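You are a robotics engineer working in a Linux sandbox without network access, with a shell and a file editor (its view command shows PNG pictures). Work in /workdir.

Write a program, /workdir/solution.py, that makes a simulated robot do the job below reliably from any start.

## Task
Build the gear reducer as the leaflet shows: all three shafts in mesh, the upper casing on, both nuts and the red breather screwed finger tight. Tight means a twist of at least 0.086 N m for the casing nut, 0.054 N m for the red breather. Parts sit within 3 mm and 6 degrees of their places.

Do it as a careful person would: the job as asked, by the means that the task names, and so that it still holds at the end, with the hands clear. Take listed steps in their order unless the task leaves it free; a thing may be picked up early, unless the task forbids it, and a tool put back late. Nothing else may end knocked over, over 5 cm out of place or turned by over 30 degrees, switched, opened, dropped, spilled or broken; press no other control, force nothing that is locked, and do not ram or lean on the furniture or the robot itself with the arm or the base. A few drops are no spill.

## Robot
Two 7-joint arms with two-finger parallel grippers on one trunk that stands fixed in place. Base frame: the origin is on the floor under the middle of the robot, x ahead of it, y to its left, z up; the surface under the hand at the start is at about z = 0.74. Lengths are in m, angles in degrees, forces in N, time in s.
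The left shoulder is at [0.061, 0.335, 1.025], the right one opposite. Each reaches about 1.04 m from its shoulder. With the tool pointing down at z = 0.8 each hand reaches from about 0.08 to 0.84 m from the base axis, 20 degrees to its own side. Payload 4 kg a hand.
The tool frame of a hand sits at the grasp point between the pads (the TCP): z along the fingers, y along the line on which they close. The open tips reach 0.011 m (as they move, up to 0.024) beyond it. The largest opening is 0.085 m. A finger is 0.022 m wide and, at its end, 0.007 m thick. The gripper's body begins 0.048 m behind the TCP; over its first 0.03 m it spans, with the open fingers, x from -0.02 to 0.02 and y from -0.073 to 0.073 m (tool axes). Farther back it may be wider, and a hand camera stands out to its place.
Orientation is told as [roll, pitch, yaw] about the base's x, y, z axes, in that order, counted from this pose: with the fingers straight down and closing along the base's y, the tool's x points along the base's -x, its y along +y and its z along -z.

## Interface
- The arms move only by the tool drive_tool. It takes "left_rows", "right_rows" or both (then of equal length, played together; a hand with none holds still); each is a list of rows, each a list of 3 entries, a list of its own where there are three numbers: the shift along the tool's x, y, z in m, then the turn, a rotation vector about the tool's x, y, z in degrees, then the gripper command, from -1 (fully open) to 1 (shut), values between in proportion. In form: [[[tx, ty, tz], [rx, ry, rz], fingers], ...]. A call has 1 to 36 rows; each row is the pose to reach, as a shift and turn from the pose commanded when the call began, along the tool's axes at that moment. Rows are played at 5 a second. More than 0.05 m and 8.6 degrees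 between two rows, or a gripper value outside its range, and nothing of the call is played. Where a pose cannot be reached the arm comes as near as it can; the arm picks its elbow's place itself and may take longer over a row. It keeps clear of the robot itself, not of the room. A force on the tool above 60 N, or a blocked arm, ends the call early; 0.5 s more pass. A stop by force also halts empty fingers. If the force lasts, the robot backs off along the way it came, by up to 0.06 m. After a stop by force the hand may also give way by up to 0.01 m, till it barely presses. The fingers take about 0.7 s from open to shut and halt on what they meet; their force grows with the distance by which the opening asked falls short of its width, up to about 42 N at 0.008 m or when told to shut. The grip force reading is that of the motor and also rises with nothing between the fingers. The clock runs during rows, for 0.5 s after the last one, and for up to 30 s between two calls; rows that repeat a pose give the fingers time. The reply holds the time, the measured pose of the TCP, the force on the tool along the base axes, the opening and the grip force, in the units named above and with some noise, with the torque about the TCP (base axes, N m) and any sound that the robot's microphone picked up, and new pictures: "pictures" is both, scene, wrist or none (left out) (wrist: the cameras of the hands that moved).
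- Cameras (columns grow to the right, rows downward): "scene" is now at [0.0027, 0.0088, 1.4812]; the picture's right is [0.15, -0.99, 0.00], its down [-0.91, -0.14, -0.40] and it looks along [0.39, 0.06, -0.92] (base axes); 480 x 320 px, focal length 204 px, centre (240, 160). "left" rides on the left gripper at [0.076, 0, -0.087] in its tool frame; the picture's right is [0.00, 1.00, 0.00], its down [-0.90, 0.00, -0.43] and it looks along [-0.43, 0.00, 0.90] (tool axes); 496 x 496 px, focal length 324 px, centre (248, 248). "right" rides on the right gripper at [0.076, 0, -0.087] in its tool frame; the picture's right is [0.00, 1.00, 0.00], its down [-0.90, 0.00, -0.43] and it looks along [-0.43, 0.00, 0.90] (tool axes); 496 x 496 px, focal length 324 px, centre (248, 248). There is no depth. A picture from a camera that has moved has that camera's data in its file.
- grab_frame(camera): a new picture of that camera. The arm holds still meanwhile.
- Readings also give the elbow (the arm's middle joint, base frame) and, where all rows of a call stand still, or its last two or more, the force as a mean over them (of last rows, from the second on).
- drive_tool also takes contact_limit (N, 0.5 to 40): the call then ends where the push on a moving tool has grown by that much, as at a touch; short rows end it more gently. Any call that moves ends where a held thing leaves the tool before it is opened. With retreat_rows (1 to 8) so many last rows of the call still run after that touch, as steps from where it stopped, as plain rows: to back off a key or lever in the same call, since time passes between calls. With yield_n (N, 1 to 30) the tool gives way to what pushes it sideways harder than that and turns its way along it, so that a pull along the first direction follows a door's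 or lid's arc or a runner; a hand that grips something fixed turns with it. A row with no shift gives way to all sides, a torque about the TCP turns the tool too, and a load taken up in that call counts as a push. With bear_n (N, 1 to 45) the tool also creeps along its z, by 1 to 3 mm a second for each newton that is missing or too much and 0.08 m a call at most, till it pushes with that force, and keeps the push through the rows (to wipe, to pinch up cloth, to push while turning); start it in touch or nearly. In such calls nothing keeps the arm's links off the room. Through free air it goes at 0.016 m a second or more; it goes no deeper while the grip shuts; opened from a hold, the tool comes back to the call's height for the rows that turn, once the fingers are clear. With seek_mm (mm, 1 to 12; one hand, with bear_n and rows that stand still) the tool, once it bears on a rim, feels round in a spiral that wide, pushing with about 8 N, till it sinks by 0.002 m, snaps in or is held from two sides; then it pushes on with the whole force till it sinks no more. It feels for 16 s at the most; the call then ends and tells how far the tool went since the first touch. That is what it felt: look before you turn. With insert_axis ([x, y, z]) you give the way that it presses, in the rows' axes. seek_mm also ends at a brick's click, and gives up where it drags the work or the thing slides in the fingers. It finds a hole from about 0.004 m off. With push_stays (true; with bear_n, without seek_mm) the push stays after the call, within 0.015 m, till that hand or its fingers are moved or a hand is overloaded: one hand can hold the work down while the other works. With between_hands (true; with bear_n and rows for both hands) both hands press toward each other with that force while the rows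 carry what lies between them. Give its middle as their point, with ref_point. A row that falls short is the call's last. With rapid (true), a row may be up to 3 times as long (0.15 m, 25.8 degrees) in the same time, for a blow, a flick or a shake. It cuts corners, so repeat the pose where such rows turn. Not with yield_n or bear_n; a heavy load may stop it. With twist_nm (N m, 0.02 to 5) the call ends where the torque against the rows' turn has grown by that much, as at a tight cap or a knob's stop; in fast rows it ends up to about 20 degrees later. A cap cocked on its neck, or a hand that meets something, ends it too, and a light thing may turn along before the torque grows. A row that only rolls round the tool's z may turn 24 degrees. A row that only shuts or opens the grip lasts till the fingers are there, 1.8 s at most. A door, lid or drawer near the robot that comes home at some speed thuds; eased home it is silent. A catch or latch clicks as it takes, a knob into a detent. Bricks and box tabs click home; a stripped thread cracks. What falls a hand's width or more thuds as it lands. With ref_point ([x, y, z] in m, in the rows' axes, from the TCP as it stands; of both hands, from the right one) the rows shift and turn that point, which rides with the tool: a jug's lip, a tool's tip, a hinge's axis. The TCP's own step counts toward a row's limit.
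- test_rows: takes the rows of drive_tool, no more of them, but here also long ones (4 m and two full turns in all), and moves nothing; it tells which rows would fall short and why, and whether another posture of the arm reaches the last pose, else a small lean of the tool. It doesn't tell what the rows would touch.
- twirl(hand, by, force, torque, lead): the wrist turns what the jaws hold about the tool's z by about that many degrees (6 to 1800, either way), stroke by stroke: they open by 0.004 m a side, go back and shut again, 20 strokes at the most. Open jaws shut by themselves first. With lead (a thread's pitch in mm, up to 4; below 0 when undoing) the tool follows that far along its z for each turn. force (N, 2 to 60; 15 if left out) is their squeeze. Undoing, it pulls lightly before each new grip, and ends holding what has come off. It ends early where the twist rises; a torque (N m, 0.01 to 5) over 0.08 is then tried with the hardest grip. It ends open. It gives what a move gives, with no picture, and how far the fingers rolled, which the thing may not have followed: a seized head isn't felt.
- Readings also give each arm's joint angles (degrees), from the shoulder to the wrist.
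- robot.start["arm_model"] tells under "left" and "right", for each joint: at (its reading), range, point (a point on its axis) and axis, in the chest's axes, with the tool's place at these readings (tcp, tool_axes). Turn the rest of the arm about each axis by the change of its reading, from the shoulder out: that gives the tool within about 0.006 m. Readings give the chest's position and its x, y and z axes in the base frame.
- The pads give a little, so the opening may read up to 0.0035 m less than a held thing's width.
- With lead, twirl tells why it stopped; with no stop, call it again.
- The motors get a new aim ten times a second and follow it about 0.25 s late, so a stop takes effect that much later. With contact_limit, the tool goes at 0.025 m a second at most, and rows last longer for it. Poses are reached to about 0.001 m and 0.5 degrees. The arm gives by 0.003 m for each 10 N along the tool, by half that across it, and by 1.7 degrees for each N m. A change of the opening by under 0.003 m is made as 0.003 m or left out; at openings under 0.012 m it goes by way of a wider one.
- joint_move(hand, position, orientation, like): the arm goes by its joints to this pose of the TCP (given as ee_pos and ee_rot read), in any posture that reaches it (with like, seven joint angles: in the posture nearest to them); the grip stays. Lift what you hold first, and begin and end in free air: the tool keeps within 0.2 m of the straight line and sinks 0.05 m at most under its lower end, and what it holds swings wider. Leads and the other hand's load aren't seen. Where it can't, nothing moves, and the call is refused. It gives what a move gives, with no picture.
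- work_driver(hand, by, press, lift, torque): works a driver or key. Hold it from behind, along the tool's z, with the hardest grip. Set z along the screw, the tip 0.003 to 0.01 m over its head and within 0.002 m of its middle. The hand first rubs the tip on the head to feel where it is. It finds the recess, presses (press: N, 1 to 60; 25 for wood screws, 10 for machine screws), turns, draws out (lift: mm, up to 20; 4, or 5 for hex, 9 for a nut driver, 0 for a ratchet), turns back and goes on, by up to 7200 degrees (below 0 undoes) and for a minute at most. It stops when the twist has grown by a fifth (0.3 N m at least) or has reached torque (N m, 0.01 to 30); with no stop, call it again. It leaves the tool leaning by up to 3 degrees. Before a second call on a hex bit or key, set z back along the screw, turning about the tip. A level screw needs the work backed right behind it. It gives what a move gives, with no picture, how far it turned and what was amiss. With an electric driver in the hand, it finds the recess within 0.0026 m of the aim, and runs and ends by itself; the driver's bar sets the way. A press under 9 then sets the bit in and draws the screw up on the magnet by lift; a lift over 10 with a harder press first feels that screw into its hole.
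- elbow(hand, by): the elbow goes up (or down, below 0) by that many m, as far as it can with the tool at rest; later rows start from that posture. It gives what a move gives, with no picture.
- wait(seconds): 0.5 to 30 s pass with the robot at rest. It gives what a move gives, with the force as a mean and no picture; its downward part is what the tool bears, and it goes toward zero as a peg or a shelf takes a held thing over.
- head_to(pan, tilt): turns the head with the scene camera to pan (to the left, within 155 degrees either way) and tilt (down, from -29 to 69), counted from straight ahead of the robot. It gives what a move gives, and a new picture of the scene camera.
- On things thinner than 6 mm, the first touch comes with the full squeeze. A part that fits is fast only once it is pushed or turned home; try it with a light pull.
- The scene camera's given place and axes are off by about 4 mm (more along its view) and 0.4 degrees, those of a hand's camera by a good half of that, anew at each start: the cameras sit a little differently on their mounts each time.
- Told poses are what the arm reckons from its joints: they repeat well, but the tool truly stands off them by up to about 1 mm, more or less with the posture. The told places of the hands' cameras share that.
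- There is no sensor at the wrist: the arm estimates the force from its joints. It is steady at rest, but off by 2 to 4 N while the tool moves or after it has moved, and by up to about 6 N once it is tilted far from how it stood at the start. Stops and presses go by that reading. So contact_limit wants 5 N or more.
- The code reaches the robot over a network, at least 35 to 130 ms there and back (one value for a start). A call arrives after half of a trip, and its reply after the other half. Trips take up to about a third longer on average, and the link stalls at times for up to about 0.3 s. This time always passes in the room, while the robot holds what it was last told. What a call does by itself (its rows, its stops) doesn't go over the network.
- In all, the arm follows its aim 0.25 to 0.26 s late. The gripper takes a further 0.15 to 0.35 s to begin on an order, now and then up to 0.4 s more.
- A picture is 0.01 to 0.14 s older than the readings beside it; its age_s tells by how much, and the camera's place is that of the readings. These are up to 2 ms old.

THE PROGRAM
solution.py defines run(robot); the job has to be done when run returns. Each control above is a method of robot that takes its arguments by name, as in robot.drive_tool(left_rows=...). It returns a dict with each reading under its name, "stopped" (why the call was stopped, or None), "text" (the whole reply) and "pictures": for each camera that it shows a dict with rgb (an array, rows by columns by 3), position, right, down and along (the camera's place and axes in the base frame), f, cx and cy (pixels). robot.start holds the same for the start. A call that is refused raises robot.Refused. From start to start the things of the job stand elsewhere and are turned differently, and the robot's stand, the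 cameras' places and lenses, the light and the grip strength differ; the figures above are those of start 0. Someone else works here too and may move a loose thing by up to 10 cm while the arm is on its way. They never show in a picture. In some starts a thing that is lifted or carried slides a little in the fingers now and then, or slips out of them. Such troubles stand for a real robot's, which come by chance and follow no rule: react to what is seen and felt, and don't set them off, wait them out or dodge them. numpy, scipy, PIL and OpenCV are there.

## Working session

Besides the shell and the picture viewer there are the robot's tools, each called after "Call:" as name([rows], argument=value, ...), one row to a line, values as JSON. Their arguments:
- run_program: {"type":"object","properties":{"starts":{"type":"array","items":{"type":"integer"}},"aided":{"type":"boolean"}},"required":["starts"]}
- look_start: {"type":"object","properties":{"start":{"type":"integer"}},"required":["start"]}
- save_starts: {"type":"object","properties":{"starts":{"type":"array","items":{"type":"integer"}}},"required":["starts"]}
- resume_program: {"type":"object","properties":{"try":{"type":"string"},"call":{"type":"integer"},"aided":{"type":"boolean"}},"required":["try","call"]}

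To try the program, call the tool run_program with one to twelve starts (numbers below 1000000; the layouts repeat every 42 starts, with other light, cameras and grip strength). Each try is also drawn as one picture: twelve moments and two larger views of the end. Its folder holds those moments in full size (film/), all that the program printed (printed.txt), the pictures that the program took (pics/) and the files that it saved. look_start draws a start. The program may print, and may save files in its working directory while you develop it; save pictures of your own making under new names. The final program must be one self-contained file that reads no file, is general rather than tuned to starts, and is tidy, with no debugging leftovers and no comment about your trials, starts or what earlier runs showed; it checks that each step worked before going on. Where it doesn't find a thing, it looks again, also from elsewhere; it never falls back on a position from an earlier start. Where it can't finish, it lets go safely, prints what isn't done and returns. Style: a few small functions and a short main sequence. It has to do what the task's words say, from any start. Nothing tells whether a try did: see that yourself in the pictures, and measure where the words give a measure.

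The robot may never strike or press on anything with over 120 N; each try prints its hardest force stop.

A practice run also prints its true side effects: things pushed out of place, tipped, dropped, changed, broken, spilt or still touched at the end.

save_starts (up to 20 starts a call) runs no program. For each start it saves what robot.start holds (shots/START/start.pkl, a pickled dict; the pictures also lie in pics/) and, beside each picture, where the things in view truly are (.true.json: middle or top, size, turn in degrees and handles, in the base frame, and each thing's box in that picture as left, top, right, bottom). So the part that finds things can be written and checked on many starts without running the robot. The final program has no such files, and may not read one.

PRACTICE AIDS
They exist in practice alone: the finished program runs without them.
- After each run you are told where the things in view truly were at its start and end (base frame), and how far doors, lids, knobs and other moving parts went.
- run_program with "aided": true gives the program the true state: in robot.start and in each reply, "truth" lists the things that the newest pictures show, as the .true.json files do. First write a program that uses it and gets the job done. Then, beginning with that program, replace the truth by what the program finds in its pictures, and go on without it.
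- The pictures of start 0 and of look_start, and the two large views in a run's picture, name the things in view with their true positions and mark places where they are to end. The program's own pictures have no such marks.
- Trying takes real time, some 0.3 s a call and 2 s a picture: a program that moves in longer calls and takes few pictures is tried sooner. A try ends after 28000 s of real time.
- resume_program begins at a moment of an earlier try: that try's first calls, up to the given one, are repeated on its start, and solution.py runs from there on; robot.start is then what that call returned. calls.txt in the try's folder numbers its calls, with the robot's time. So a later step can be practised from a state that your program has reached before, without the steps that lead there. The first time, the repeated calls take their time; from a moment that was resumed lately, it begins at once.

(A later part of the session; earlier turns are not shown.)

```bash
cd /workdir; ls; wc -l src/*.py; cat src/h_steps.py
```

```text
dev
pics
runs
shots
solution.py
src
start0
   95 src/a_geom.py
   93 src/b_shape.py
  106 src/c_parts.py
  175 src/d_sight.py
  257 src/e_find.py
  165 src/f_arm.py
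  247 src/g_plan.py
  557 src/h_steps.py
 1695 total

# ---------------------------------------------------------------- knowing the bench

TRIES = 7
FINE = (7, 5, 4, 3, 2, 1.5, 1, 1)


class Job:
    """The robot and what is known of the bench."""

    def __init__(self, robot):
        self.robot, self.arms = robot, [Arm(robot, side) for side in ("left", "right")]
        self.leaflet, self.lower = Part("leaflet", LEAFLET), Part("lower casing", LOWER)
        self.rest, self.block = Part("shaft rest", REST), Part("plug block", BLOCK)
        self.upper = Part("upper casing", UPPER, rests=[(0, 0, roll) for roll in (0, 105, -105, 165, -165)])
        self.output = Part("output shaft", OUTPUT, 15 * DEG, ((65, 0), (90, 0), (100, 3), (149, 0), (180, 0)))
        self.counter = Part("countershaft", COUNTER, 30 * DEG, ((90, 0), (57, 0), (149, 0), (180, 0), (0, 0)))
        self.pinion = Part("pinion shaft", PINION, 30 * DEG, ((78, 0), (90, 0), (90, 25)))
        self.breather = Part("red breather", BREATHER, 60 * DEG, ((86, 0), (47, 0), (180, 0), (0, 4.5)))
        self.nuts = [Part("casing nut", NUT, 60 * DEG, ((0, 0), (90, 0))) for _ in STUDS]
        self.loose = [self.upper, self.rest, self.block, self.output, self.pinion, self.counter, self.breather, *self.nuts]
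        self.spots, self.tried, self.surveys = [], [], 0

    def obstacles(self, but=None):
        parts = [self.leaflet, self.lower, *self.loose]
        return [(part.shape, part.T) for part in parts if part is not but and part.T is not None]


def survey(job):
    """Each hand's views of its half of the bench, from other places each time."""
    shift, yaw, distance = ((0, 90, 0.34), (0.04, 45, 0.3), (-0.04, 135, 0.32))[job.surveys % 3]
    job.surveys += 1
    spots = [(x, y) for k, y in enumerate((0.08, 0.29, 0.5)) for x in (0.32, 0.5, 0.68)[::(-1) ** k]]
    return {arm: [view for x, y in spots for view in
                  look(job, arm, np.array([x + shift, (y - shift) * arm.sign, BENCH]), distance, yaw * arm.sign, 25)]
            for arm in job.arms}


def calibrate(job, views):
    """Finds how the cameras truly sit on the hands, by looking at the lower casing from several sides."""
    middle = job.lower.T[:3, 3] - Z * 0.012
    groups = {arm: views[arm] + [view for yaw in (0, 90, 180) for pitch in (15, -15)
                                 for view in look(job, arm, middle, 0.22, yaw * arm.sign, pitch)]
              for arm in job.arms[::-1]}
    fits = [fit_mounts(list(groups.values()), turned(job.lower.T, Z * turn)) for turn in (0, np.pi)]
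    score, T, mounts = max(fits, key=lambda fit: fit[0])
    if score < SEEN:
        raise Failed("the lower casing was not made out")
    job.lower.T = T
    for arm, mount in zip(groups, mounts):
        for holder in (arm, *views[arm]):
            holder.mount = mount


def take_stock(job, views):
    """Keeps the loose things that are still seen where they were, and searches for the others."""
    for part in job.loose:
        if part.T is not None and not part.fitted:
            score, T = best_of(part, [(1, part.T)], views, job.obstacles(part))
            note('still', part.name, round(float(score), 2))
            part.T = T if score > 1.2 * LIKE else None
    for part in job.loose:
        if part.T is None:
            part.T = find(part, views, job.obstacles(), job.lower.T if part.handled else None)
    job.spots = bare_spots(views)


def look_around(job):
    """Surveys the bench, a second time if something is missing."""
    views = []
    for _ in range(2):
        views += sum(survey(job).values(), [])
        take_stock(job, views)
        if all(part.T is not None for part in job.loose):
            break


def get_bearings(job, lower):
    """Finds the leaflet's stand and the lower casing, calibrates the hands' cameras and finds the loose things."""
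    for arm in job.arms:
        park(job, arm)
    for pan, tilt in ((0, 50), (10, 40), (-10, 60)):
        picture = job.robot.head_to(pan=pan, tilt=tilt)["pictures"]["scene"]
        scene = View(picture, camera_pose(picture))
        job.leaflet.T = find_leaflet(scene)
        if job.leaflet.T is not None:
            break
    views = survey(job)
    both = sum(views.values(), [])
    lower.T = find(lower, both, job.obstacles(lower))
    if lower.T is None:
        raise Failed("the lower casing was not found")
    calibrate(job, views)
    if job.leaflet.T is not None:
        in_front = shifted(job.leaflet.T, -X * 0.012)
        job.leaflet.T = refine(LEAFLET, in_front, both, (20, 20, 0.1, 0.05, 0.05, 5), (12, 10, 8, 6, 4, 3, 2))[0]
    take_stock(job, both)
    if any(part.T is None for part in job.loose):
        look_around(job)
    lower.fitted = True


def at_rest(part):
    """The part's pose in the nearest of the ways in which it can lie, and the slack that keeps it so."""
    x, y, z = part.T[:3, 2]
    tilt, lift = min(part.rests, key=lambda rest: abs(rest[0] * DEG - np.arctan2(np.hypot(x, y), z)))
    T = pose(part.T[:3, 3], rot(Z * np.arctan2(y, x)) @ rot(Y * tilt * DEG)) if tilt % 180 else levelled(part.T)
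    above = over_bench(part.shape, T) - lift * MM
    return (shifted(T, -Z * above), (20, 20, 0.05, 0.05, 0.05, 30)) if above < 4 * MM else (T, LEVEL)


def settle(job, part, views):
    """Takes the part's pose from close views, each of which has to show it. A small part is likely to lie at rest."""
    def fit(weight, T, slack):
        T, scores = lock_on(part, T, views, slack, sigmas=FINE, others=job.obstacles(part))
        return weight * scores.mean(), T, scores

    if part.shape is NUT and part.T[2, 2] < 0:
        part.T = part.T @ pose(R=rot(X * np.pi))
    fits = [fit(1.3, *at_rest(part))] if part.shape.radius < 0.04 else []
    if not fits or abs(part.T[2, 2]) < 0.97:
        fits.append(fit(1, part.T, FREE))
    _, T, scores = ranked(fits)[0]
    if scores.min() < 0.8 * SEEN or scores.mean() < SEEN:
        part.misses.append(part.T)
        raise Failed(f"the {part.name} is not where it was")
    part.T = shifted(T, -Z * min(over_bench(part.shape, T), 0))


def reconsider(job, part, views):
    """Lets close views decide between the pose that the part is thought to have and others near it."""
    known = job.obstacles(part)
    others = [(1, T) for _, T in guesses(part, views, known) if gap(T, part.T)[0] < 0.1]
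    T = best_of(part, [(1.1, part.T), *others], views, known)[1]
    part.T = part.T if T is None else T


def inspect(job, part, arm=None, doubtful=False):
    """Two close looks at a part; gives the views."""
    if part.T is None:
        raise Failed(f"the {part.name} was not found")
    for arm in sorted(job.arms, key=lambda other: (other is not arm, -other.sign * part.T[1, 3])):
        views = [view for pitch in (35, 5) for view in look(job, arm, part.T[:3, 3], 0.2, 90 * arm.sign, pitch)]
        if views:
            if doubtful:
                reconsider(job, part, views)
            settle(job, part, views)
            return views
    part.misses.append(part.T)
    raise Failed(f"the {part.name} is out of reach")


def true_up(job, base, views):
    """Corrects the pose of a thing that stands level by a little, to where these views show it."""
    T, scores = refine(base.shape, base.T, views, (2, 2, 1.5, 0.01, 0.01, 1), (4, 3, 2, 1.5, 1, 1), job.obstacles(base))
    if scores.max() < SEEN:
        raise Failed(f"the {base.name} is not where it was")
    base.T = T


# ---------------------------------------------------------------- taking and placing

def reach_for(job, arm, part, grip):
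    """Brings the open fingers round the part, with a last look on the way; gives the grip as it then is."""
    job.tried.append(grip.T)
    part.handled = True
    arm.go(*way_over(job, arm, backed(grip.T, HOVER)))
    arm.raise_elbow()
    view = arm.picture()
    sight = frame(view.T[:3, 0], part.T[:3, 3] - view.eye)
    T, scores = refine(part.shape, part.T, [view], (2, 2, 0.2, 0.3, 0.3, 2), (5, 3, 2, 1.5, 1), job.obstacles(part), sight)
    if scores[0] < 0.8 * SEEN:
        raise Failed(f"the {part.name} is not where it was")
    grip, part.T = Grip(T @ inv(part.T) @ grip.T, grip.width), T
    arm.fingers(grip.width + PLAY)
    arm.go(backed(grip.T, 0.02))
    if arm.feel(grip.T) > 2.5 * MM:
        raise Failed(f"the fingers met something on the way to the {part.name}")
    return grip


def pick(job, arm, part, grip):
    """Takes the part and lifts it a little."""
    grip = reach_for(job, arm, part, grip)
    arm.fingers(0)
    if abs(arm.width - grip.width + MM) > 4 * MM:
        raise Failed(f"the fingers missed the {part.name}")
    arm.load = Load(part, inv(arm.T) @ part.T, grip)
    arm.go(shifted(arm.T, Z * 0.014), step=0.007)
    check_load(arm, arm.picture())


def check_load(arm, view):
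    """Sees where the part now sits in the hand; its depth, tilt and turn are taken anew only if it has moved."""
    shape, expected, along = arm.load.part.shape, arm.T @ arm.load.held, arm.T[:3, 2]

    def fit(slack, slid=0, turn=0):
        start = nudged(expected, np.r_[along * slid * MM, along * turn * DEG])
        T, scores = refine(shape, start, [view], slack, FINE, axes=arm.T[:3, :3])
        return scores[0] - abs(slid) / 160 - abs(turn) / 400, T

    score, T = fit((1, 0.3, 0.1, 0.5, 0.5, 1))
    if score < SEEN or gap(T, expected)[0] > 1.5 * MM or gap(T, expected)[1] > 2 * DEG:
        moves = (0, 0), (8, 0), (-8, 0), (0, 20), (0, -20)
        score, T = ranked([(score, T), *(fit((5, 0.5, 5, 1, 15, 2), *move) for move in moves)])[0]
    if score < SEEN:
        raise Failed(f"the {arm.load.part.name} has shifted in the fingers")
    arm.load.held = inv(arm.T) @ T


def release(arm):
    """Opens the fingers a little and draws them back."""
    if arm.load:
        arm.load.part.T, arm.load = arm.T @ arm.load.held, None
    arm.fingers(min(arm.width + PLAY, OPEN))
    arm.go(backed(arm.T, HOVER), step=0.015)


def set_down(job, arm, target):
    carry(job, arm, shifted(target, Z * 0.015))
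    arm.feel(shifted(target, -Z * 4 * MM), 7, 2 * MM)
    release(arm)


def roomy_spots(job, part):
    """Some bare spots with room for the part, from other things and from the bench's edge; the handiest first."""
    edges = np.vstack([place(T, shape.points[::5])[:, :2] for shape, T in job.obstacles(part)])
    inland = np.minimum(job.spots - job.spots.min(0), job.spots.max(0) - job.spots)[:, :2].min(1)
    room = np.minimum([norm(edges - spot[:2], axis=1).min() for spot in job.spots], inland) - part.shape.radius
    cost = [abs(spot[0] - 0.47) + 0.3 * norm(spot - part.T[:3, 3]) + 0.2 * abs(spot[1]) - 2 * min(wide, 0.08)
            for spot, wide in zip(job.spots, room)]
    return [job.spots[k] for k in np.argsort(cost) if room[k] > 0.015][:40:4]


def laid(shape, T, spot):
    """T lowered onto the bench at the spot, in twelve turns."""
    low = pose((*spot[:2], T[2, 3] - over_bench(shape, T)), T[:3, :3])
    return [turned(low, Z * yaw * DEG) for yaw in range(0, 360, 30)]


def better_places(job, part, will_do):
    """Ways to lay the part down: at rest where it will do; else just in the open, tipped towards its rest."""
    spots, rest, level = roomy_spots(job, part), lying(part.shape, *part.rests[0]), part.rests[0][0] == 0
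    for spot in spots:
        ends = list(filter(will_do, laid(part.shape, rest, spot)))
        yield lambda held: [end for T in ends for end in (spun(T, held, [0]) if level else most_upright(T, held))]
    up = swing(part.T[:3, 2], Z)
    for tip in [up - unit(up) * tilt for tilt in np.radians([30, 45, 120]) if level and tilt < norm(up)] + [0 * up]:
        ends = [T for spot in spots[:2] for T in laid(part.shape, turned(part.T, tip), spot)]
        yield lambda held: [T @ inv(held) for T in ends]


def relay(job, part, any_grips, grips, goals):
    """Lays the part down where, and turned so that, one of the grips can take it to its goal."""
    def will_do(T):
        return all(any(plans(job, part, U, grips(U), goals)) for U in (turned(T, Z * off) for off in (0, 0.15, -0.15)))

    takes = possible_grips(job, part, any_grips(part.T))
    for places in better_places(job, part, will_do) if takes else ():
        plan = best_plan(job, part, takes, places)
        if plan:
            arm, grip, target = plan
            end = target @ inv(grip.T) @ part.T
            pick(job, arm, part, grip)
            return set_down(job, arm, end @ inv(arm.load.held))
    raise Failed(f"no way was found to take the {part.name}")


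def fetch(job, part, grips, goals, any_grips):
    """Picks the part up for one of its goals, after laying it better if need be; gives the arm and its target."""
    for _ in range(4):
        inspect(job, part, doubtful=part.handled)
        plan = best_plan(job, part, grips(part.T), goals)
        if plan:
            pick(job, plan[0], part, plan[1])
            return plan[0], plan[2]
        relay(job, part, any_grips, grips, goals)
    raise Failed(f"the {part.name} could not be laid so that it can be taken")


def aim(job, arm, base):
    """From above the goal: sees where the part sits in the hand, and where its base stands."""
    view = arm.picture()
    check_load(arm, view)
    arm.load.part.T = arm.T @ arm.load.held
    true_up(job, base, [view])


def lower_onto(job, arm, base, target, target_of, clear, slack):
    """Lowers the load to target_of(pose in the hand, attempt), aiming anew whenever it stops short.

    A load that keeps stopping just short has slid down in the fingers, and is home all the same.
    """
    carry(job, arm, shifted(target, Z * (clear + 0.012)))
    for attempt in range(4):
        aim(job, arm, base)
        target = target_of(arm.load.held, attempt)
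        arm.go(shifted(target, Z * clear), step=0.004)
        arm.feel(shifted(target, -Z * 2 * MM), 10, 2.5 * MM)
        note('short', (arm.T[2, 3] - target[2, 3]) / MM)
        if arm.T[2, 3] - target[2, 3] < min(slack + attempt * 1.5 * MM, 6 * MM):
            return
        arm.go(shifted(target, Z * (clear + 0.012)), step=0.006)
    raise Failed(f"the {arm.load.part.name} would not go down into its place")


def sits_at(part, goal, distance=2 * MM, angle=3 * DEG):
    """Whether the part was last seen at the goal; a round one may be turned about its axis."""
    if part.T is None:
        return False
    apart, turn = gap(part.T, goal)
    return apart < distance and (norm(swing(part.T[:3, 2], goal[:3, 2])) if part.period else turn) < angle


# ---------------------------------------------------------------- shafts and upper casing

def bearing_grips(T):
    return end_grips(T, 0, 0.056, -5.5 * MM, LEANS)


def seat_of(job, shaft):
    x, facing = {job.output: (SEATS[0], 90), job.counter: (SEATS[1], -90), job.pinion: (SEATS[2], -90)}[shaft]
    return job.lower.T @ pose((x * MM, 0, 0), rot(X * facing * DEG))


def seat_shaft(job, part):
    gear_width, clear = (0.034, 0.023) if part is job.pinion else (0.064, 0.034)

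    def any_grips(T):
        return bearing_grips(T) + [grip for depth, doubt in ((13, 0.2), (6, 0.8))
                                   for grip in side_grips(T, 9 * MM, gear_width, depth * MM, LEANS, doubt)]

    def goals(held):
        return most_upright(seat_of(job, part), held)

    def target_of(held, attempt):
        return goals(held)[0] @ held @ pose(R=rot(Z * (0, 7, -7, 3)[attempt] * DEG)) @ inv(held)

    arm = None
    if not sits_at(part, seat_of(job, part)):
        arm, target = fetch(job, part, bearing_grips, goals, any_grips)
        lower_onto(job, arm, job.lower, target, target_of, clear, 2 * MM)
        release(arm)
    views = inspect(job, part, arm)
    true_up(job, job.lower, views)
    for shaft in [shaft for shaft in (job.output, job.counter, job.pinion) if shaft.fitted or shaft is part]:
        shaft.fitted = False
        settle(job, shaft, views)
        note('seated', _p(inv(seat_of(job, shaft)) @ shaft.T))
        if not sits_at(shaft, seat_of(job, shaft)):
            raise Failed(f"the {shaft.name} is not in its seat")
        shaft.fitted = True


def hood_grips(T):
    return [grip for lean in (0, 10, -10, 20, -20)
            for grip in pinches(place(T, Z * 0.02), T[:3, 1], 0.048, -0.011 * np.sin(abs(lean) * DEG), [lean])]


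def wall_grips(T):
    """Grips for an upper casing that may lie on its side or its back."""
    walls = [pinches(place(T, (x * MM, side * 0.033, 0.009)), T[:3, 2], 0.0185, 7 * MM, [0], 0.3)
             for x in (14.5, -30.5) for side in BOTH]
    return sum(walls, hood_grips(T) + pinches(place(T, Z * 0.009), T[:3, 1], 0.066, 5 * MM, LEANS, 0.3))


def close_casing(job, part):
    def target_of(held, attempt):
        return job.lower.T @ pose((0, (0, 0, 0.7, -0.7)[attempt] * MM, 0)) @ inv(held)

    arm = None
    if not sits_at(part, job.lower.T):
        arm, target = fetch(job, part, hood_grips, lambda held: spun(job.lower.T, held, [0]), wall_grips)
        lower_onto(job, arm, job.lower, target, target_of, 0.036, 2 * MM)
        release(arm)
    true_up(job, job.lower, inspect(job, part, arm))
    note('seated', _p(inv(job.lower.T) @ part.T))
    if not sits_at(part, job.lower.T):
        raise Failed("the upper casing is not down on the lower one")
    part.T, part.fitted = levelled(pose((*part.T[:2, 3], job.lower.T[2, 3]), part.T[:3, :3])), True


# ---------------------------------------------------------------- nuts and breather

LEAD = 1.5 * MM


def nut_grips(T):
    return side_grips(T, 0, 0.017, 2.5 * MM, [0]) if abs(T[2, 2]) > 0.95 else []


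def any_nut_grips(T):
    return [grip for depth, doubt in ((2.5 * MM, 0), (-1.5 * MM, 0.8)) for grip in
            side_grips(T, 0, 0.017, depth, LEANS, doubt) + end_grips(T, 0, 0.01, depth, LEANS, doubt)]


def head_grips(T):
    return side_grips(T, 0, 0.02, -2.5 * MM, [0]) if T[2, 2] > 0.95 else []


def cap_grips(T, leans=(45, -45, 37, -37, 53, -53)):
    return side_grips(shifted(T, -Z * 0.5 * MM), 10.5 * MM, 0.02, 0, leans if T[2, 2] < 0.5 else LEANS)


def any_breather_grips(T):
    return cap_grips(T, LEANS) + end_grips(T, 6 * MM, 0.026, 3 * MM, LEANS, 0.5)


def start_thread(job, arm, target, spot):
    """Sets the load on its thread, and turns it under a light push until it holds against a light pull."""
    part, target = arm.load.part, shifted(target, Z * 0.02)
    wind = arm.sign * arm.solve([target])[0][0, 6] + 75 * DEG
    carry(job, arm, turned(target, Z * wind, place(job.upper.T, spot)))
    for _ in range(4):
        aim(job, arm, job.upper)
        centre = place(job.upper.T, spot)
        upright = pose(arm.T[:3, 3], downward(lean_and_yaw(arm.T[:3, :3])[1]))
        target = shifted(upright, centre - (upright @ arm.load.held)[:3, 3])
        arm.go(shifted(target, Z * 4 * MM), step=0.004)
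        arm.feel(shifted(target, -Z * 4 * MM), 7, 1.5 * MM)
        note('touch', (arm.T[2, 3] - target[2, 3]) / MM)
        arm.drive([turned(arm.aim, -Z * turn * DEG, centre) for turn in range(0, 151, 10)], bear_n=5)
        down = arm.T
        note('turned', (arm.T[2, 3] - target[2, 3]) / MM)
        left = arm.feel(shifted(down, Z * 6 * MM), 6, MM)
        note('pull', left / MM)
        if left > 2.5 * MM:
            arm.drive([down] * 2)
            part.T, arm.load = levelled(pose(centre - Z * LEAD, (arm.T @ arm.load.held)[:3, :3])), None
            return
        arm.go(shifted(arm.T, Z * 0.014), shifted(target, Z * 0.02))
    raise Failed(f"the thread of the {part.name} would not catch")


def tighten(job, arm, part, grip, seat, torque):
    """Turns the part until it has twice taken the torque, and keeps the fingers level with it as it sinks."""
    axis, above, stops = arm.T[:2, 3], grip.T[2, 3] - part.T[2, 3], 0
    for _ in range(9):
        arm.fingers(grip.width + PLAY)
        arm.go(pose((*axis, part.T[2, 3] + above), downward(lean_and_yaw(arm.T[:3, :3])[1])), step=2 * MM)
        arm.read(job.robot.twirl(hand=arm.side, by=180 if stops else 540, lead=LEAD / MM, torque=torque, force=20))
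        part.T = raised(shifted(part.T, -Z * LEAD * arm.reply["fingers rolled"] / 360), seat[2, 3])
        stops += "torque" in (arm.reply["stopped"] or "")
        if stops == 2:
            return
    raise Failed(f"the {part.name} does not get tight")


def screw_on(job, part, grips, any_grips, place_mm, travel_mm, torque):
    """Screws the part down to its place on the upper casing, from travel_mm above that."""
    seat = job.upper.T @ pose(np.array(place_mm) * MM)
    start = shifted(seat, Z * travel_mm * MM)
    if part.T is not None and norm((part.T - seat)[:2, 3]) < 3 * MM and sits_at(part, seat, 0.012, 10 * DEG):
        inspect(job, part)
        plan = best_plan(job, part, grips(part.T), lambda held: spun(part.T, held, [0]))
        if not plan:
            raise Failed(f"the {part.name} is out of reach")
        arm = plan[0]
        reach_for(job, arm, part, plan[1])
    else:
        arm, target = fetch(job, part, grips, lambda held: spun(start, held, range(0, 360, 30)), any_grips)
        start_thread(job, arm, target, (np.array(place_mm) + Z * travel_mm) * MM)
    tighten(job, arm, part, grips(part.T)[0], seat, torque)
    release(arm)
    true_up(job, job.upper, inspect(job, part, arm))
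    seat = job.upper.T @ pose(np.array(place_mm) * MM)
    note('seated', _p(inv(seat) @ part.T))
    if not sits_at(part, seat, 2.5 * MM, 6 * DEG):
        raise Failed(f"the {part.name} is not down on its seat")
    part.fitted = True


def screw_nut(job, part):
    x = STUDS[job.nuts.index(part)]
    screw_on(job, part, nut_grips, any_nut_grips, (x, 0, BOSS + 5), 9, 0.22)


def stand_breather(job):
    """Stands the breather in the plug block, so that it can be taken from above."""
    part = job.breather
    inspect(job, job.block)

    def target_of(held, attempt):
        return levelled(pose(job.block.T[:3, 3], (arm.T @ held)[:3, :3])) @ inv(held)

    arm, target = fetch(job, part, cap_grips, lambda held: spun(job.block.T, held, range(0, 360, 15)), any_breather_grips)
    lower_onto(job, arm, job.block, target, target_of, 0.011, 5.5 * MM)
    release(arm)
    part.T = levelled(pose(job.block.T[:3, 3], part.T[:3, :3]))


def screw_breather(job, part):
    holes = [job.upper.T @ pose((VENT_X * MM, 0, VENT_Z * MM)), *[job.block.T] * (job.block.T is not None)]
    if not any(sits_at(part, hole, 0.009, 12 * DEG) for hole in holes):
        stand_breather(job)
    screw_on(job, part, head_grips, head_grips, (VENT_X, 0, VENT_Z), 7, 0.18)


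# ---------------------------------------------------------------- the sequence

def put_down(job, arm):
    """Lays down a load that may have slid: under the hand if the bench is bare there, else where it was taken."""
    load, held = arm.load, arm.load.held

    def lowered():
        return shifted(arm.T, -Z * (over_bench(load.part.shape, arm.T @ held) + 4 * MM))

    bodies = hand_at(lowered(), OPEN), (load.part.shape, lowered() @ held)
    if min(clearance(body, job.obstacles(load.part), 0) for body in bodies) < MARGIN:
        load.held = inv(arm.T) @ shifted(arm.T @ held, -Z * 0.015)
        with suppress(Failed):
            carry(job, arm, shifted(load.grip.T, Z * 0.03))
        load.held = held
    if arm.width > 3 * MM:
        arm.feel(lowered(), 7, 2 * MM)


def let_go(job):
    """Puts down what a hand still holds, and takes both hands out of the way."""
    for arm in sorted(job.arms, key=lambda arm: arm.T[2, 3]):
        arm.read(job.robot.wait(seconds=0.5))
        if arm.load and arm.width > 3 * MM:
            put_down(job, arm)
        if arm.load or (arm.opening < OPEN and free_heights(job, arm, [arm.T], BENCH)[0] > arm.T[2, 3]):
            with suppress(Failed):
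                release(arm)
        park(job, arm)


def attempt(job, step, part, again):
    """Does a step; after a mishap it first lets go and looks at the bench anew. Says whether it worked."""
    try:
        if again:
            let_go(job)
            if job.lower.fitted:
                look_around(job)
        step(job, part)
        return True
    except (Failed, job.robot.Refused) as why:
        print(why)
        note('MISHAP', why)
        return False


def run(robot):
    job = Job(robot)
    steps = {job.lower: get_bearings, job.output: seat_shaft, job.counter: seat_shaft, job.pinion: seat_shaft,
             job.upper: close_casing, job.nuts[0]: screw_nut, job.nuts[1]: screw_nut, job.breather: screw_breather}
    worked, tries = True, dict.fromkeys(steps, 0)
    while (todo := [part for part in steps if not part.fitted]) and tries[todo[0]] < TRIES:
        tries[todo[0]] += 1
        worked = attempt(job, steps[todo[0]], todo[0], again=not worked)
    try:
        let_go(job)
    except (Failed, robot.Refused) as why:
        print(why)
    print("Not done: " + ", ".join(part.name for part in todo) if todo else "The gear reducer is built.")
```

```bash
cd /workdir; cat src/f_arm.py src/g_plan.py
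```

```text
# ---------------------------------------------------------------- the arms

OPEN = 0.085
POSTURE = np.radians([0, 45, 0, 85, 0, 80, 0])


class Failed(Exception):
    """A step did not work."""


def lean_and_yaw(R):
    lean = swing(-Z, R[:, 2])
    upright = rot(-lean) @ R @ DOWN
    return lean, np.arctan2(upright[1, 0], upright[0, 0])


def downward(yaw):
    return rot(Z * yaw) @ DOWN


def backed(T, by):
    """A tool pose drawn back along the fingers."""
    return shifted(T, -T[:3, 2] * by)


class Arm:
    """One arm: its last readings, its kinematics and its moves."""

    def __init__(self, robot, side):
        self.robot, self.side, self.sign = robot, side, 1 if side == "left" else -1
        self.read(robot.start)
        model, chest = robot.start["arm_model"][side], np.array(robot.start["chest position"])
        self.zero, self.limits = np.radians(model["at"]), np.radians(model["range"])
        self.axes, self.pivots = np.array([unit(a) for a in model["axis"]]), model["point"] + chest
        self.rest = pose(model["tcp"] + chest, self.T[:3, :3])
        self.lens = inv(self.T) @ camera_pose(robot.start["pictures"][side])
        self.mount, self.opening, self.load = np.eye(4), OPEN, None

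    def read(self, reply):
        angles = Rotation.from_euler("xyz", reply[self.side + "_ee_rot"], degrees=True)
        self.T = self.aim = pose(reply[self.side + "_ee_pos"], angles.as_matrix() @ DOWN)
        self.joints, self.width = np.radians(reply[self.side + "_joint angles"]), reply[self.side + "_width"]
        self.force, self.reply = np.array(reply[self.side + "_wrist_force"]), reply

    def forward(self, joints):
        """The tool's places, axes and Jacobians for rows of joint angles."""
        R, t = np.tile(np.eye(3), (len(joints), 1, 1)), np.zeros((len(joints), 3))
        axes, pivots = [], []
        for axis, pivot, angles in zip(self.axes, self.pivots, (joints - self.zero).T):
            axes.append(R @ axis)
            pivots.append(R @ pivot + t)
            R = R @ rot(np.outer(angles, axis))
            t = pivots[-1] - R @ pivot
        p, axes = R @ self.rest[:3, 3] + t, np.array(axes)
        J = np.concatenate([np.cross(axes, p - np.array(pivots)), 0.3 * axes], axis=2)
        return p, R @ self.rest[:3, :3], J.transpose(1, 2, 0)

    def solve(self, poses):
        """Joint angles for tool poses, and the angle left to the nearest limit (below 0: out of reach)."""
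        poses = np.array(poses)
        joints = np.tile(POSTURE, (len(poses), 1))
        for k in range(40):
            p, R, J = self.forward(joints)
            error = np.hstack([poses[:, :3, 3] - p, 0.3 * rotvec(poses[:, :3, :3] @ R.transpose(0, 2, 1))])
            ease = np.array([1, 1, 1, 1, 1, 1, 0.01]) * 0.02 * 0.8 ** k + 1e-5
            b = np.einsum("nij,ni->nj", J, error) + ease * (POSTURE - joints)
            step = np.linalg.solve(J.transpose(0, 2, 1) @ J + np.diag(ease + 3e-4), b[..., None])[..., 0]
            joints += step / np.maximum(1, abs(step).max(1, keepdims=True) / 0.4)
            joints[:, 3], joints[:, 6] = np.maximum(joints[:, 3], 0.1), wrap(joints[:, 6])
        spare = np.minimum(joints - self.limits[:, 0], self.limits[:, 1] - joints)
        spare[:, 3] = np.minimum(spare[:, 3], joints[:, 3] - 15 * DEG)
        return joints, np.minimum(spare.min(1), abs(joints[:, 5]) - 12 * DEG) - (norm(error, axis=1) > 2 * MM)

    def path(self, A, B, step=0.035, turn=8 * DEG):
        """Poses from A to B that keep off the shoulder and turn the way round that the last joint allows."""
        (lean, yaw), (lean_b, yaw_b) = lean_and_yaw(A[:3, :3]), lean_and_yaw(B[:3, :3])
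        spin, line = wrap(yaw_b - yaw), np.linspace(A[:3, 3], B[:3, 3], 50)
        if abs(spin) > 10 * DEG or gap(A, B)[0] > 0.1:
            first, last = self.solve([A, B])[0][:, 6]
            wanted = self.sign * ((self.joints[6] if norm((A - self.T)[:2]) < 0.05 else first) - last)
            spin, out = wanted + wrap(spin - wanted), line[:, :2] - self.pivots[0, :2]
            away = norm(out, axis=1)
            line[:, :2] += out * np.maximum(min(0.36, away[0], away[-1]) / away - 1, 0)[:, None]
        run = np.r_[0, np.cumsum(norm(np.diff(line, axis=0), axis=1))]
        count = int(max(run[-1] / step, (abs(spin) + norm(lean_b - lean)) / turn)) + 1
        return [pose([np.interp(k * run[-1], run, values) for values in line.T],
                     rot(lean + (lean_b - lean) * k) @ downward(yaw + spin * k))
                for k in np.arange(1, count + 1) / count]

    def route(self, targets, **speed):
        poses = [self.aim]
        for target in targets:
            poses += self.path(poses[-1], target, **speed)
        return poses

    def rows(self, poses):
        """The rows for these poses, with turns that run on beyond half a turn."""
        fingers, turn, rows = float(np.clip(1 - 2 * self.opening / OPEN, -1, 1)), np.zeros(3), []
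        for T in inv(self.aim) @ poses:
            short = rotvec(T[:3, :3]) / DEG
            turn = min((short + unit(short) * more for more in (0, -360, 360)), key=lambda one: norm(one - turn))
            rows.append([T[:3, 3].tolist(), turn.tolist(), fingers])
        return {self.side + "_rows": rows}

    def reaches(self, targets):
        """Asks the robot whether the arm would get through the targets."""
        poses = self.route(targets, step=0.12, turn=40 * DEG)
        try:
            return "every row is in reach" in self.robot.test_rows(**self.rows(poses[::-len(poses) // 36][::-1]))["text"]
        except self.robot.Refused:
            return False

    def drive(self, poses, **options):
        """Plays the poses; says whether the last was reached."""
        while poses:
            count = len(list(itertools.takewhile(lambda T: gap(self.aim, T)[1] < 160 * DEG, poses[:36])))
            self.read(self.robot.drive_tool(**self.rows(poses[:count]), **options))
            last, poses = poses[count - 1], poses[count:]
            if self.reply["stopped"] or np.any(np.array(gap(self.T, last)) > (5 * MM, 3 * DEG)):
                return False
            if "bear_n" not in options:
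                self.aim = nudged(last, 0.25 * difference(self.T, last))
        return True

    def go(self, *targets, **speed):
        """Moves through the targets; where the arm falls short it raises its elbow and goes on."""
        poses = self.route(targets, **speed)
        for _ in range(3):
            if self.drive(poses[1:] + poses[-1:]):
                return
            if self.reply["stopped"]:
                break
            nearest = np.argmin([np.dot(gap(self.T, T), (1, 0.2)) for T in poses])
            self.raise_elbow()
            poses = [self.aim, *self.path(self.aim, poses[nearest], **speed), *poses[nearest + 1:]]
        raise Failed(f"the {self.side} arm: " + (self.reply["stopped"] or "it fell short").split(";")[0])

    def raise_elbow(self):
        """Brings the arm back to the posture that solve() reckons with, if it has strayed from it."""
        if abs(self.joints[2]) > 30 * DEG:
            self.read(self.robot.elbow(hand=self.side, by=0.2))

    def feel(self, target, limit=10, step=3 * MM):
        """Moves gently to the target, or to a touch that is felt twice; gives the distance that is left."""
        left = gap(self.T, target)[0]
        for _ in range(4):
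            arrived = self.drive(self.path(self.aim, target, step, 3 * DEG), contact_limit=limit)
            before, left = left, gap(self.T, target)[0]
            if arrived or left < 2.5 * MM or before - left < MM:
                break
        return left

    def fingers(self, opening):
        self.opening = opening
        self.drive([self.aim] * 3)

    def picture(self):
        self.drive([self.aim], pictures="wrist")
        hand = hand_shape(round(self.width / MM)), self.T
        return View(self.reply["pictures"][self.side], self.T @ self.lens, self.mount, [hand])

    def facing(self, point, R, distance):
        """The tool pose with these axes from which the camera has the point in the middle of its picture."""
        return pose(point - R @ (self.lens[:3, 3] + self.lens[:3, 2] * distance), R)

# ---------------------------------------------------------------- grips and ways

HOVER = 0.045
PLAY = 0.011
MARGIN = 0.012
ACROSS = 0.27
LEANS = (0, 15, -15, 30, -30, 45, -45)


@dataclass
class Grip:
    """The tool's pose, the part's width there, and how much less sure this grip is than others."""
    T: np.ndarray
    width: float
    doubt: float = 0.0


@dataclass
class Load:
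    """A part in a hand: its pose in the tool's axes, and the grip by which it was taken up."""
    part: Part
    held: np.ndarray
    grip: Grip


def pinches(point, across, width, depth, leans, doubt=0.0):
    """Grips that close along `across` with the tips `depth` beyond the point, leaning about that line."""
    axes = [rot(across * lean * DEG) @ frame(s * across, -Z) for lean in leans for s in BOTH]
    return [Grip(pose(point + R[:, 2] * (depth - tip_reach(width)), R), width, doubt) for R in axes]


def side_grips(T, z, *pinch):
    """Grips across a round or six-sided thing at that height along its axis; by its flats where it stands upright."""
    flats = [T[:3, :3] @ rot(Z * turn * DEG) @ X for turn in (0, 60, 120)]
    lines = flats if abs(T[2, 2]) > 0.95 else [np.cross(Z, T[:3, 2])]
    return [grip for line in lines for grip in pinches(place(T, Z * z), unit(line * (1, 1, 0)), *pinch)]


def end_grips(T, z, *pinch):
    """Grips along the axis of a thing that lies on its side, with their middle at that height along it."""
    return pinches(place(T, Z * z), T[:3, 2], *pinch) if abs(T[2, 2]) < 0.85 else []


def spun(goal, held, spins):
    """Tool poses that bring a held part to the goal, turned about its own axis by these angles (degrees)."""
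    return [goal @ pose(R=rot(Z * spin * DEG)) @ inv(held) for spin in spins]


def most_upright(goal, held):
    """As spun, for the one turn that leaves the tool the most upright."""
    down, fingers = goal[:3, :3].T @ -Z, held[:3, :3].T @ Z
    return spun(goal, held, [(np.arctan2(down[1], down[0]) - np.arctan2(fingers[1], fingers[0])) / DEG])


def lean_of(T):
    return np.arccos(np.clip(-T[2, 2], -1, 1))


def hand_at(T, width):
    return hand_shape(round(width / MM), True), T


def raised(T, height):
    return shifted(T, Z * max(height - T[2, 3], 0))


def has_room(T, width, things, margin=1.5 * MM):
    """Whether the hand, opened for a thing of that width, can go in to this pose and out again."""
    return all(clearance(hand_at(backed(T, by), width + PLAY), things, BENCH + 0.5 * MM - margin) > margin
               for by in (0, HOVER / 2, HOVER))


def possible_grips(job, part, grips):
    """The surest grips that there is room for, of these and of others a little askew to them."""
    def askew(grip, turn, side):
        T = turned(grip.T, Z * turn * DEG, part.T[:3, 3])
        doubt = grip.doubt + (abs(turn) / 30 + abs(side) / 10 + 0.8 if turn or side else 0)
        return Grip(shifted(T, T[:3, 0] * side * MM), grip.width, doubt)

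    turns = (0, 15, -15, 30, -30) if part.shape.radius < 0.04 else (0,)
    grips = [askew(*choice) for choice in itertools.product(grips, turns, (0, 4, -4, 7, -7))]
    grips.sort(key=lambda grip: lean_of(grip.T) + grip.doubt)
    things = job.obstacles(part)
    free = (grip for grip in grips if has_room(grip.T, grip.width, things + [(part.shape, part.T)]))
    return [Grip(grip.T, grip.width, grip.doubt + 1.5 * (not has_room(grip.T, grip.width, things, 4 * MM)))
            for grip in itertools.islice(free, 70)]


def plans(job, part, T, grips, goals):
    """Each (arm, grip, tool pose at the goal) that takes a part from T to goals(pose in the hand), easiest first."""
    obstacles, takes = job.obstacles(part), {}
    repeats = {id(grip): sum(np.dot(gap(grip.T, U), (1, 0.03)) < 0.006 for U in job.tried) for grip in grips}
    pairs = [(grip, target) for grip in grips if lean_of(grip.T) < 62 * DEG and repeats[id(grip)] < 2
             for target in goals(inv(grip.T) @ T) if lean_of(target) < 62 * DEG]

    def effort(arm, grip, target, room):
        return (lean_of(grip.T) + lean_of(target) + 2 * max(20 * DEG - room, 0) - 0.05 * room + grip.doubt
                + 0.2 * gap(grip.T, target)[0] - 0.3 * arm.sign * T[1, 3] + 0.5 * repeats[id(grip)])

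    poses = [V for grip, target in pairs for U in (grip.T, target) for V in (U, raised(backed(U, HOVER), 0.9))]
    options = [(arm, *pair, room) for arm in job.arms if pairs
               for pair, room in zip(pairs, arm.solve(poses)[1].reshape(-1, 4).min(1))
               if room > 2 * DEG and min(arm.sign * T[1, 3], arm.sign * pair[1][1, 3]) > -ACROSS]
    for arm, grip, target, _ in sorted(options, key=lambda option: effort(*option)):
        if id(grip) not in takes:
            takes[id(grip)] = has_room(grip.T, grip.width, obstacles + [(part.shape, T)])
        if takes[id(grip)] and has_room(target, grip.width, obstacles):
            yield arm, grip, target


def best_plan(job, part, grips, goals):
    """The easiest plan for the part where it lies that the robot says it can follow, or None."""
    asked = []
    for arm, grip, target in itertools.islice(plans(job, part, part.T, grips, goals), 120):
        if asked.count(arm) < 25:
            asked.append(arm)
            take_turn(job, arm)
            onward = grip.T, raised(grip.T, 0.85), raised(target, 0.85), target
            if arm.reaches(way_over(job, arm, backed(grip.T, HOVER)) + onward):
                return arm, grip, target
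    return None


def free_heights(job, arm, poses, floor):
    """For each tool pose the least height at which the hand and its load keep clear of things and of the floor."""
    obstacles = job.obstacles(arm.load and arm.load.part)
    bodies = [hand_at(np.eye(4), max(arm.opening, arm.width))]
    bodies += [(arm.load.part.shape, arm.load.held)] if arm.load else []

    def least(T):
        lowest = min(place(T @ U, shape.points)[:, 2].min() for shape, U in bodies)
        for rise in np.arange(floor + MARGIN + MM - lowest, 1.1 - T[2, 3], 0.01):
            if all(clearance((shape, shifted(T, Z * rise) @ U), obstacles) > MARGIN for shape, U in bodies):
                return T[2, 3] + rise
        return np.inf

    return np.array([least(T) for T in poses])


def way_over(job, arm, target):
    """The poses that take the empty hand up, over and down to the target."""
    floor = BENCH + 0.065 * (norm((target - arm.T)[:2, 3]) > 0.04)
    height = free_heights(job, arm, [arm.T, *arm.path(arm.T, target, 0.02, 12 * DEG)], floor).max()
    if height == np.inf:
        raise Failed(f"the {arm.side} hand has no free way")
    return raised(arm.T, height), raised(target, height), target


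def slip_risks(job, load, grid):
    """How bad a slip would be at each point of a grid: a long fall is, the more so near an open edge of the bench."""
    points = np.vstack([place(T, shape.points) for shape, T in job.obstacles(load.part)])
    tops = np.zeros(grid.shape[:2])
    np.maximum.at(tops.reshape(-1), cKDTree(grid.reshape(-1, 2)).query(points[:, :2])[1], points[:, 2] - BENCH)
    size = 2 * round(max(load.part.shape.radius, 0.04) / 0.01) + 1
    falls = cv2.dilate(tops, cv2.getStructuringElement(cv2.MORPH_ELLIPSE, (size, size)))
    (x, y), low, high = grid.transpose(2, 0, 1), job.spots.min(0) - 0.04, job.spots.max(0) + 0.04
    sheltered = np.maximum.accumulate(tops, axis=1) > 0.03
    inland = np.minimum.reduce([x - low[0] + sheltered, y - low[1], high[1] - y])
    rolls_off = (1 + 50 * falls) * np.exp(-inland / (0.04 + 3 * falls))
    return (0.015 + 3 * falls + 2 * cv2.blur(falls, (5, 5)) + rolls_off).ravel()


def cheapest_line(points, costs, ends, halt):
    """Indices of the cheapest line between two points of a grid, with a halt worth that length somewhere on it."""
    steps = cKDTree(points).sparse_distance_matrix(cKDTree(points), 0.023, output_type="coo_matrix")
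    steps.data *= (costs[steps.row] + costs[steps.col]) / 2
    totals, (back, onward) = dijkstra(steps, indices=ends, return_predecessors=True)
    line = [np.argmin(totals.sum(0) + halt * costs)]
    while line[0] != ends[0]:
        line.insert(0, back[line[0]])
    while line[-1] != ends[1]:
        line.append(onward[line[-1]])
    return line


def safest_line(job, arm, target, near, far):
    """Poses to the target along the line of least risk, so near to and far from the shoulder; turns where it's safe."""
    grid, turns = level_grid(REACH, 0.01), [arm.T, *arm.path(arm.T, target, 1, DEG)]
    points = grid.reshape(-1, 2)
    ends, out = [norm(points - T[:2, 3], axis=1).argmin() for T in (arm.T, target)], norm(points - arm.pivots[0, :2], axis=1)
    risks = slip_risks(job, arm.load, grid) + 9 * ((out < min(near, *out[ends])) | (out > max(far, *out[ends])))
    line = cheapest_line(points, risks, ends, len(turns) * 0.003)
    spots = np.vstack([arm.T[:2, 3], uniform_filter1d(points[line], 3, axis=0)[1:-1], target[:2, 3]])
    turn = risks[line[1:]] ** -3 / np.sum(risks[line[1:]] ** -3) * (len(turns) - 1)
    rows = np.r_[0, np.cumsum(np.maximum(norm(np.diff(spots, axis=0), axis=1) / 0.02, turn / 7))]
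    evenly = np.linspace(0, rows[-1], int(rows[-1]) + 2)
    values = [np.interp(evenly, rows, values) for values in (*spots.T, np.r_[0, np.cumsum(turn)])]
    return [pose((x, y, target[2, 3]), turns[round(k)][:3, :3]) for x, y, k in zip(*values)]


def carry(job, arm, target):
    """Takes the load to the target low over the bench, along the safest line if the arm can follow that."""
    bands = ((0.31, 0.72), (0.37, 0.72), (0.37, 0.62)) if norm((target - arm.T)[:2, 3]) > 0.04 else ()
    lines = [safest_line(job, arm, target, *band) for band in bands]
    ways = []
    for line in lines + [[arm.T, *arm.path(arm.T, target, 0.02)]]:
        heights = maximum_filter1d(free_heights(job, arm, line, BENCH), 3)
        if heights.max() < np.inf:
            way = [pose((*T[:2, 3], z), T[:3, :3]) for T, z in zip(line, heights)]
            ways.append([*way[:-1], raised(target, heights[-1]), target])
    if not ways:
        raise Failed(f"there is no free way for the {arm.load.part.name}")
    arm.go(*next(filter(arm.reaches, ways), ways[-1]), step=0.021, turn=8.1 * DEG)


def park(job, arm):
    """Takes the hand out of the way, to its own side."""
    home = pose((0.35, 0.62 * arm.sign, 0.98), downward(arm.sign * 90 * DEG))
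    if gap(arm.T, home)[0] > 0.02:
        try:
            arm.go(*way_over(job, arm, home))
        except Failed:
            if arm.joints[3] < 15 * DEG:
                arm.go(shifted(arm.T, unit(arm.pivots[0] - arm.T[:3, 3]) * 0.1 + Z * 0.05))
            if arm.T[2, 3] < 0.93:
                raise
    usual = arm.solve([home])[0][0]
    if gap(arm.T, home)[0] > 0.02 or abs(arm.joints - usual).max() > 60 * DEG:
        arm.read(job.robot.joint_move(hand=arm.side, position=home[:3, 3].tolist(),
                                      orientation=[0, 0, 90 * arm.sign], like=(usual / DEG).tolist()))


def take_turn(job, arm):
    """Parks the other arm, and this one too if its shoulder has twisted far from the usual posture."""
    for other in job.arms:
        if other is not arm or abs(arm.joints[2]) > 80 * DEG:
            park(job, other)


def look(job, arm, point, distance, yaw, pitch):
    """A view of a point with the hand at this yaw and pitch (degrees) or as near as it gets, in a list; or none."""
    across = np.cross(unit((point - arm.pivots[0]) * (1, 1, 0)), Z)
    changes = itertools.product((0, 8, -8, 16, -16, 24, 32, 40), (0, 45, -45, 90, -90, 135, -135), (0, 0.02, 0.08))
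    stands = [arm.facing(point, rot(across * lean * DEG) @ downward((yaw + turn) * DEG) @ rot(Y * pitch * DEG),
                         distance + more)
              for lean, turn, more in sorted(changes, key=lambda change: np.abs(change) @ (1, 0.33, 250))]
    stands = (stand for stand, room in zip(stands, arm.solve(stands)[1])
              if room > 10 * DEG and clearance(hand_at(stand, OPEN), job.obstacles(), BENCH + 0.06) > 0.02)
    for stand in itertools.islice(stands, 12):
        take_turn(job, arm)
        arm.opening = OPEN
        way = way_over(job, arm, stand)
        if arm.reaches(way):
            arm.go(*way)
            return [arm.picture()]
    return []
```

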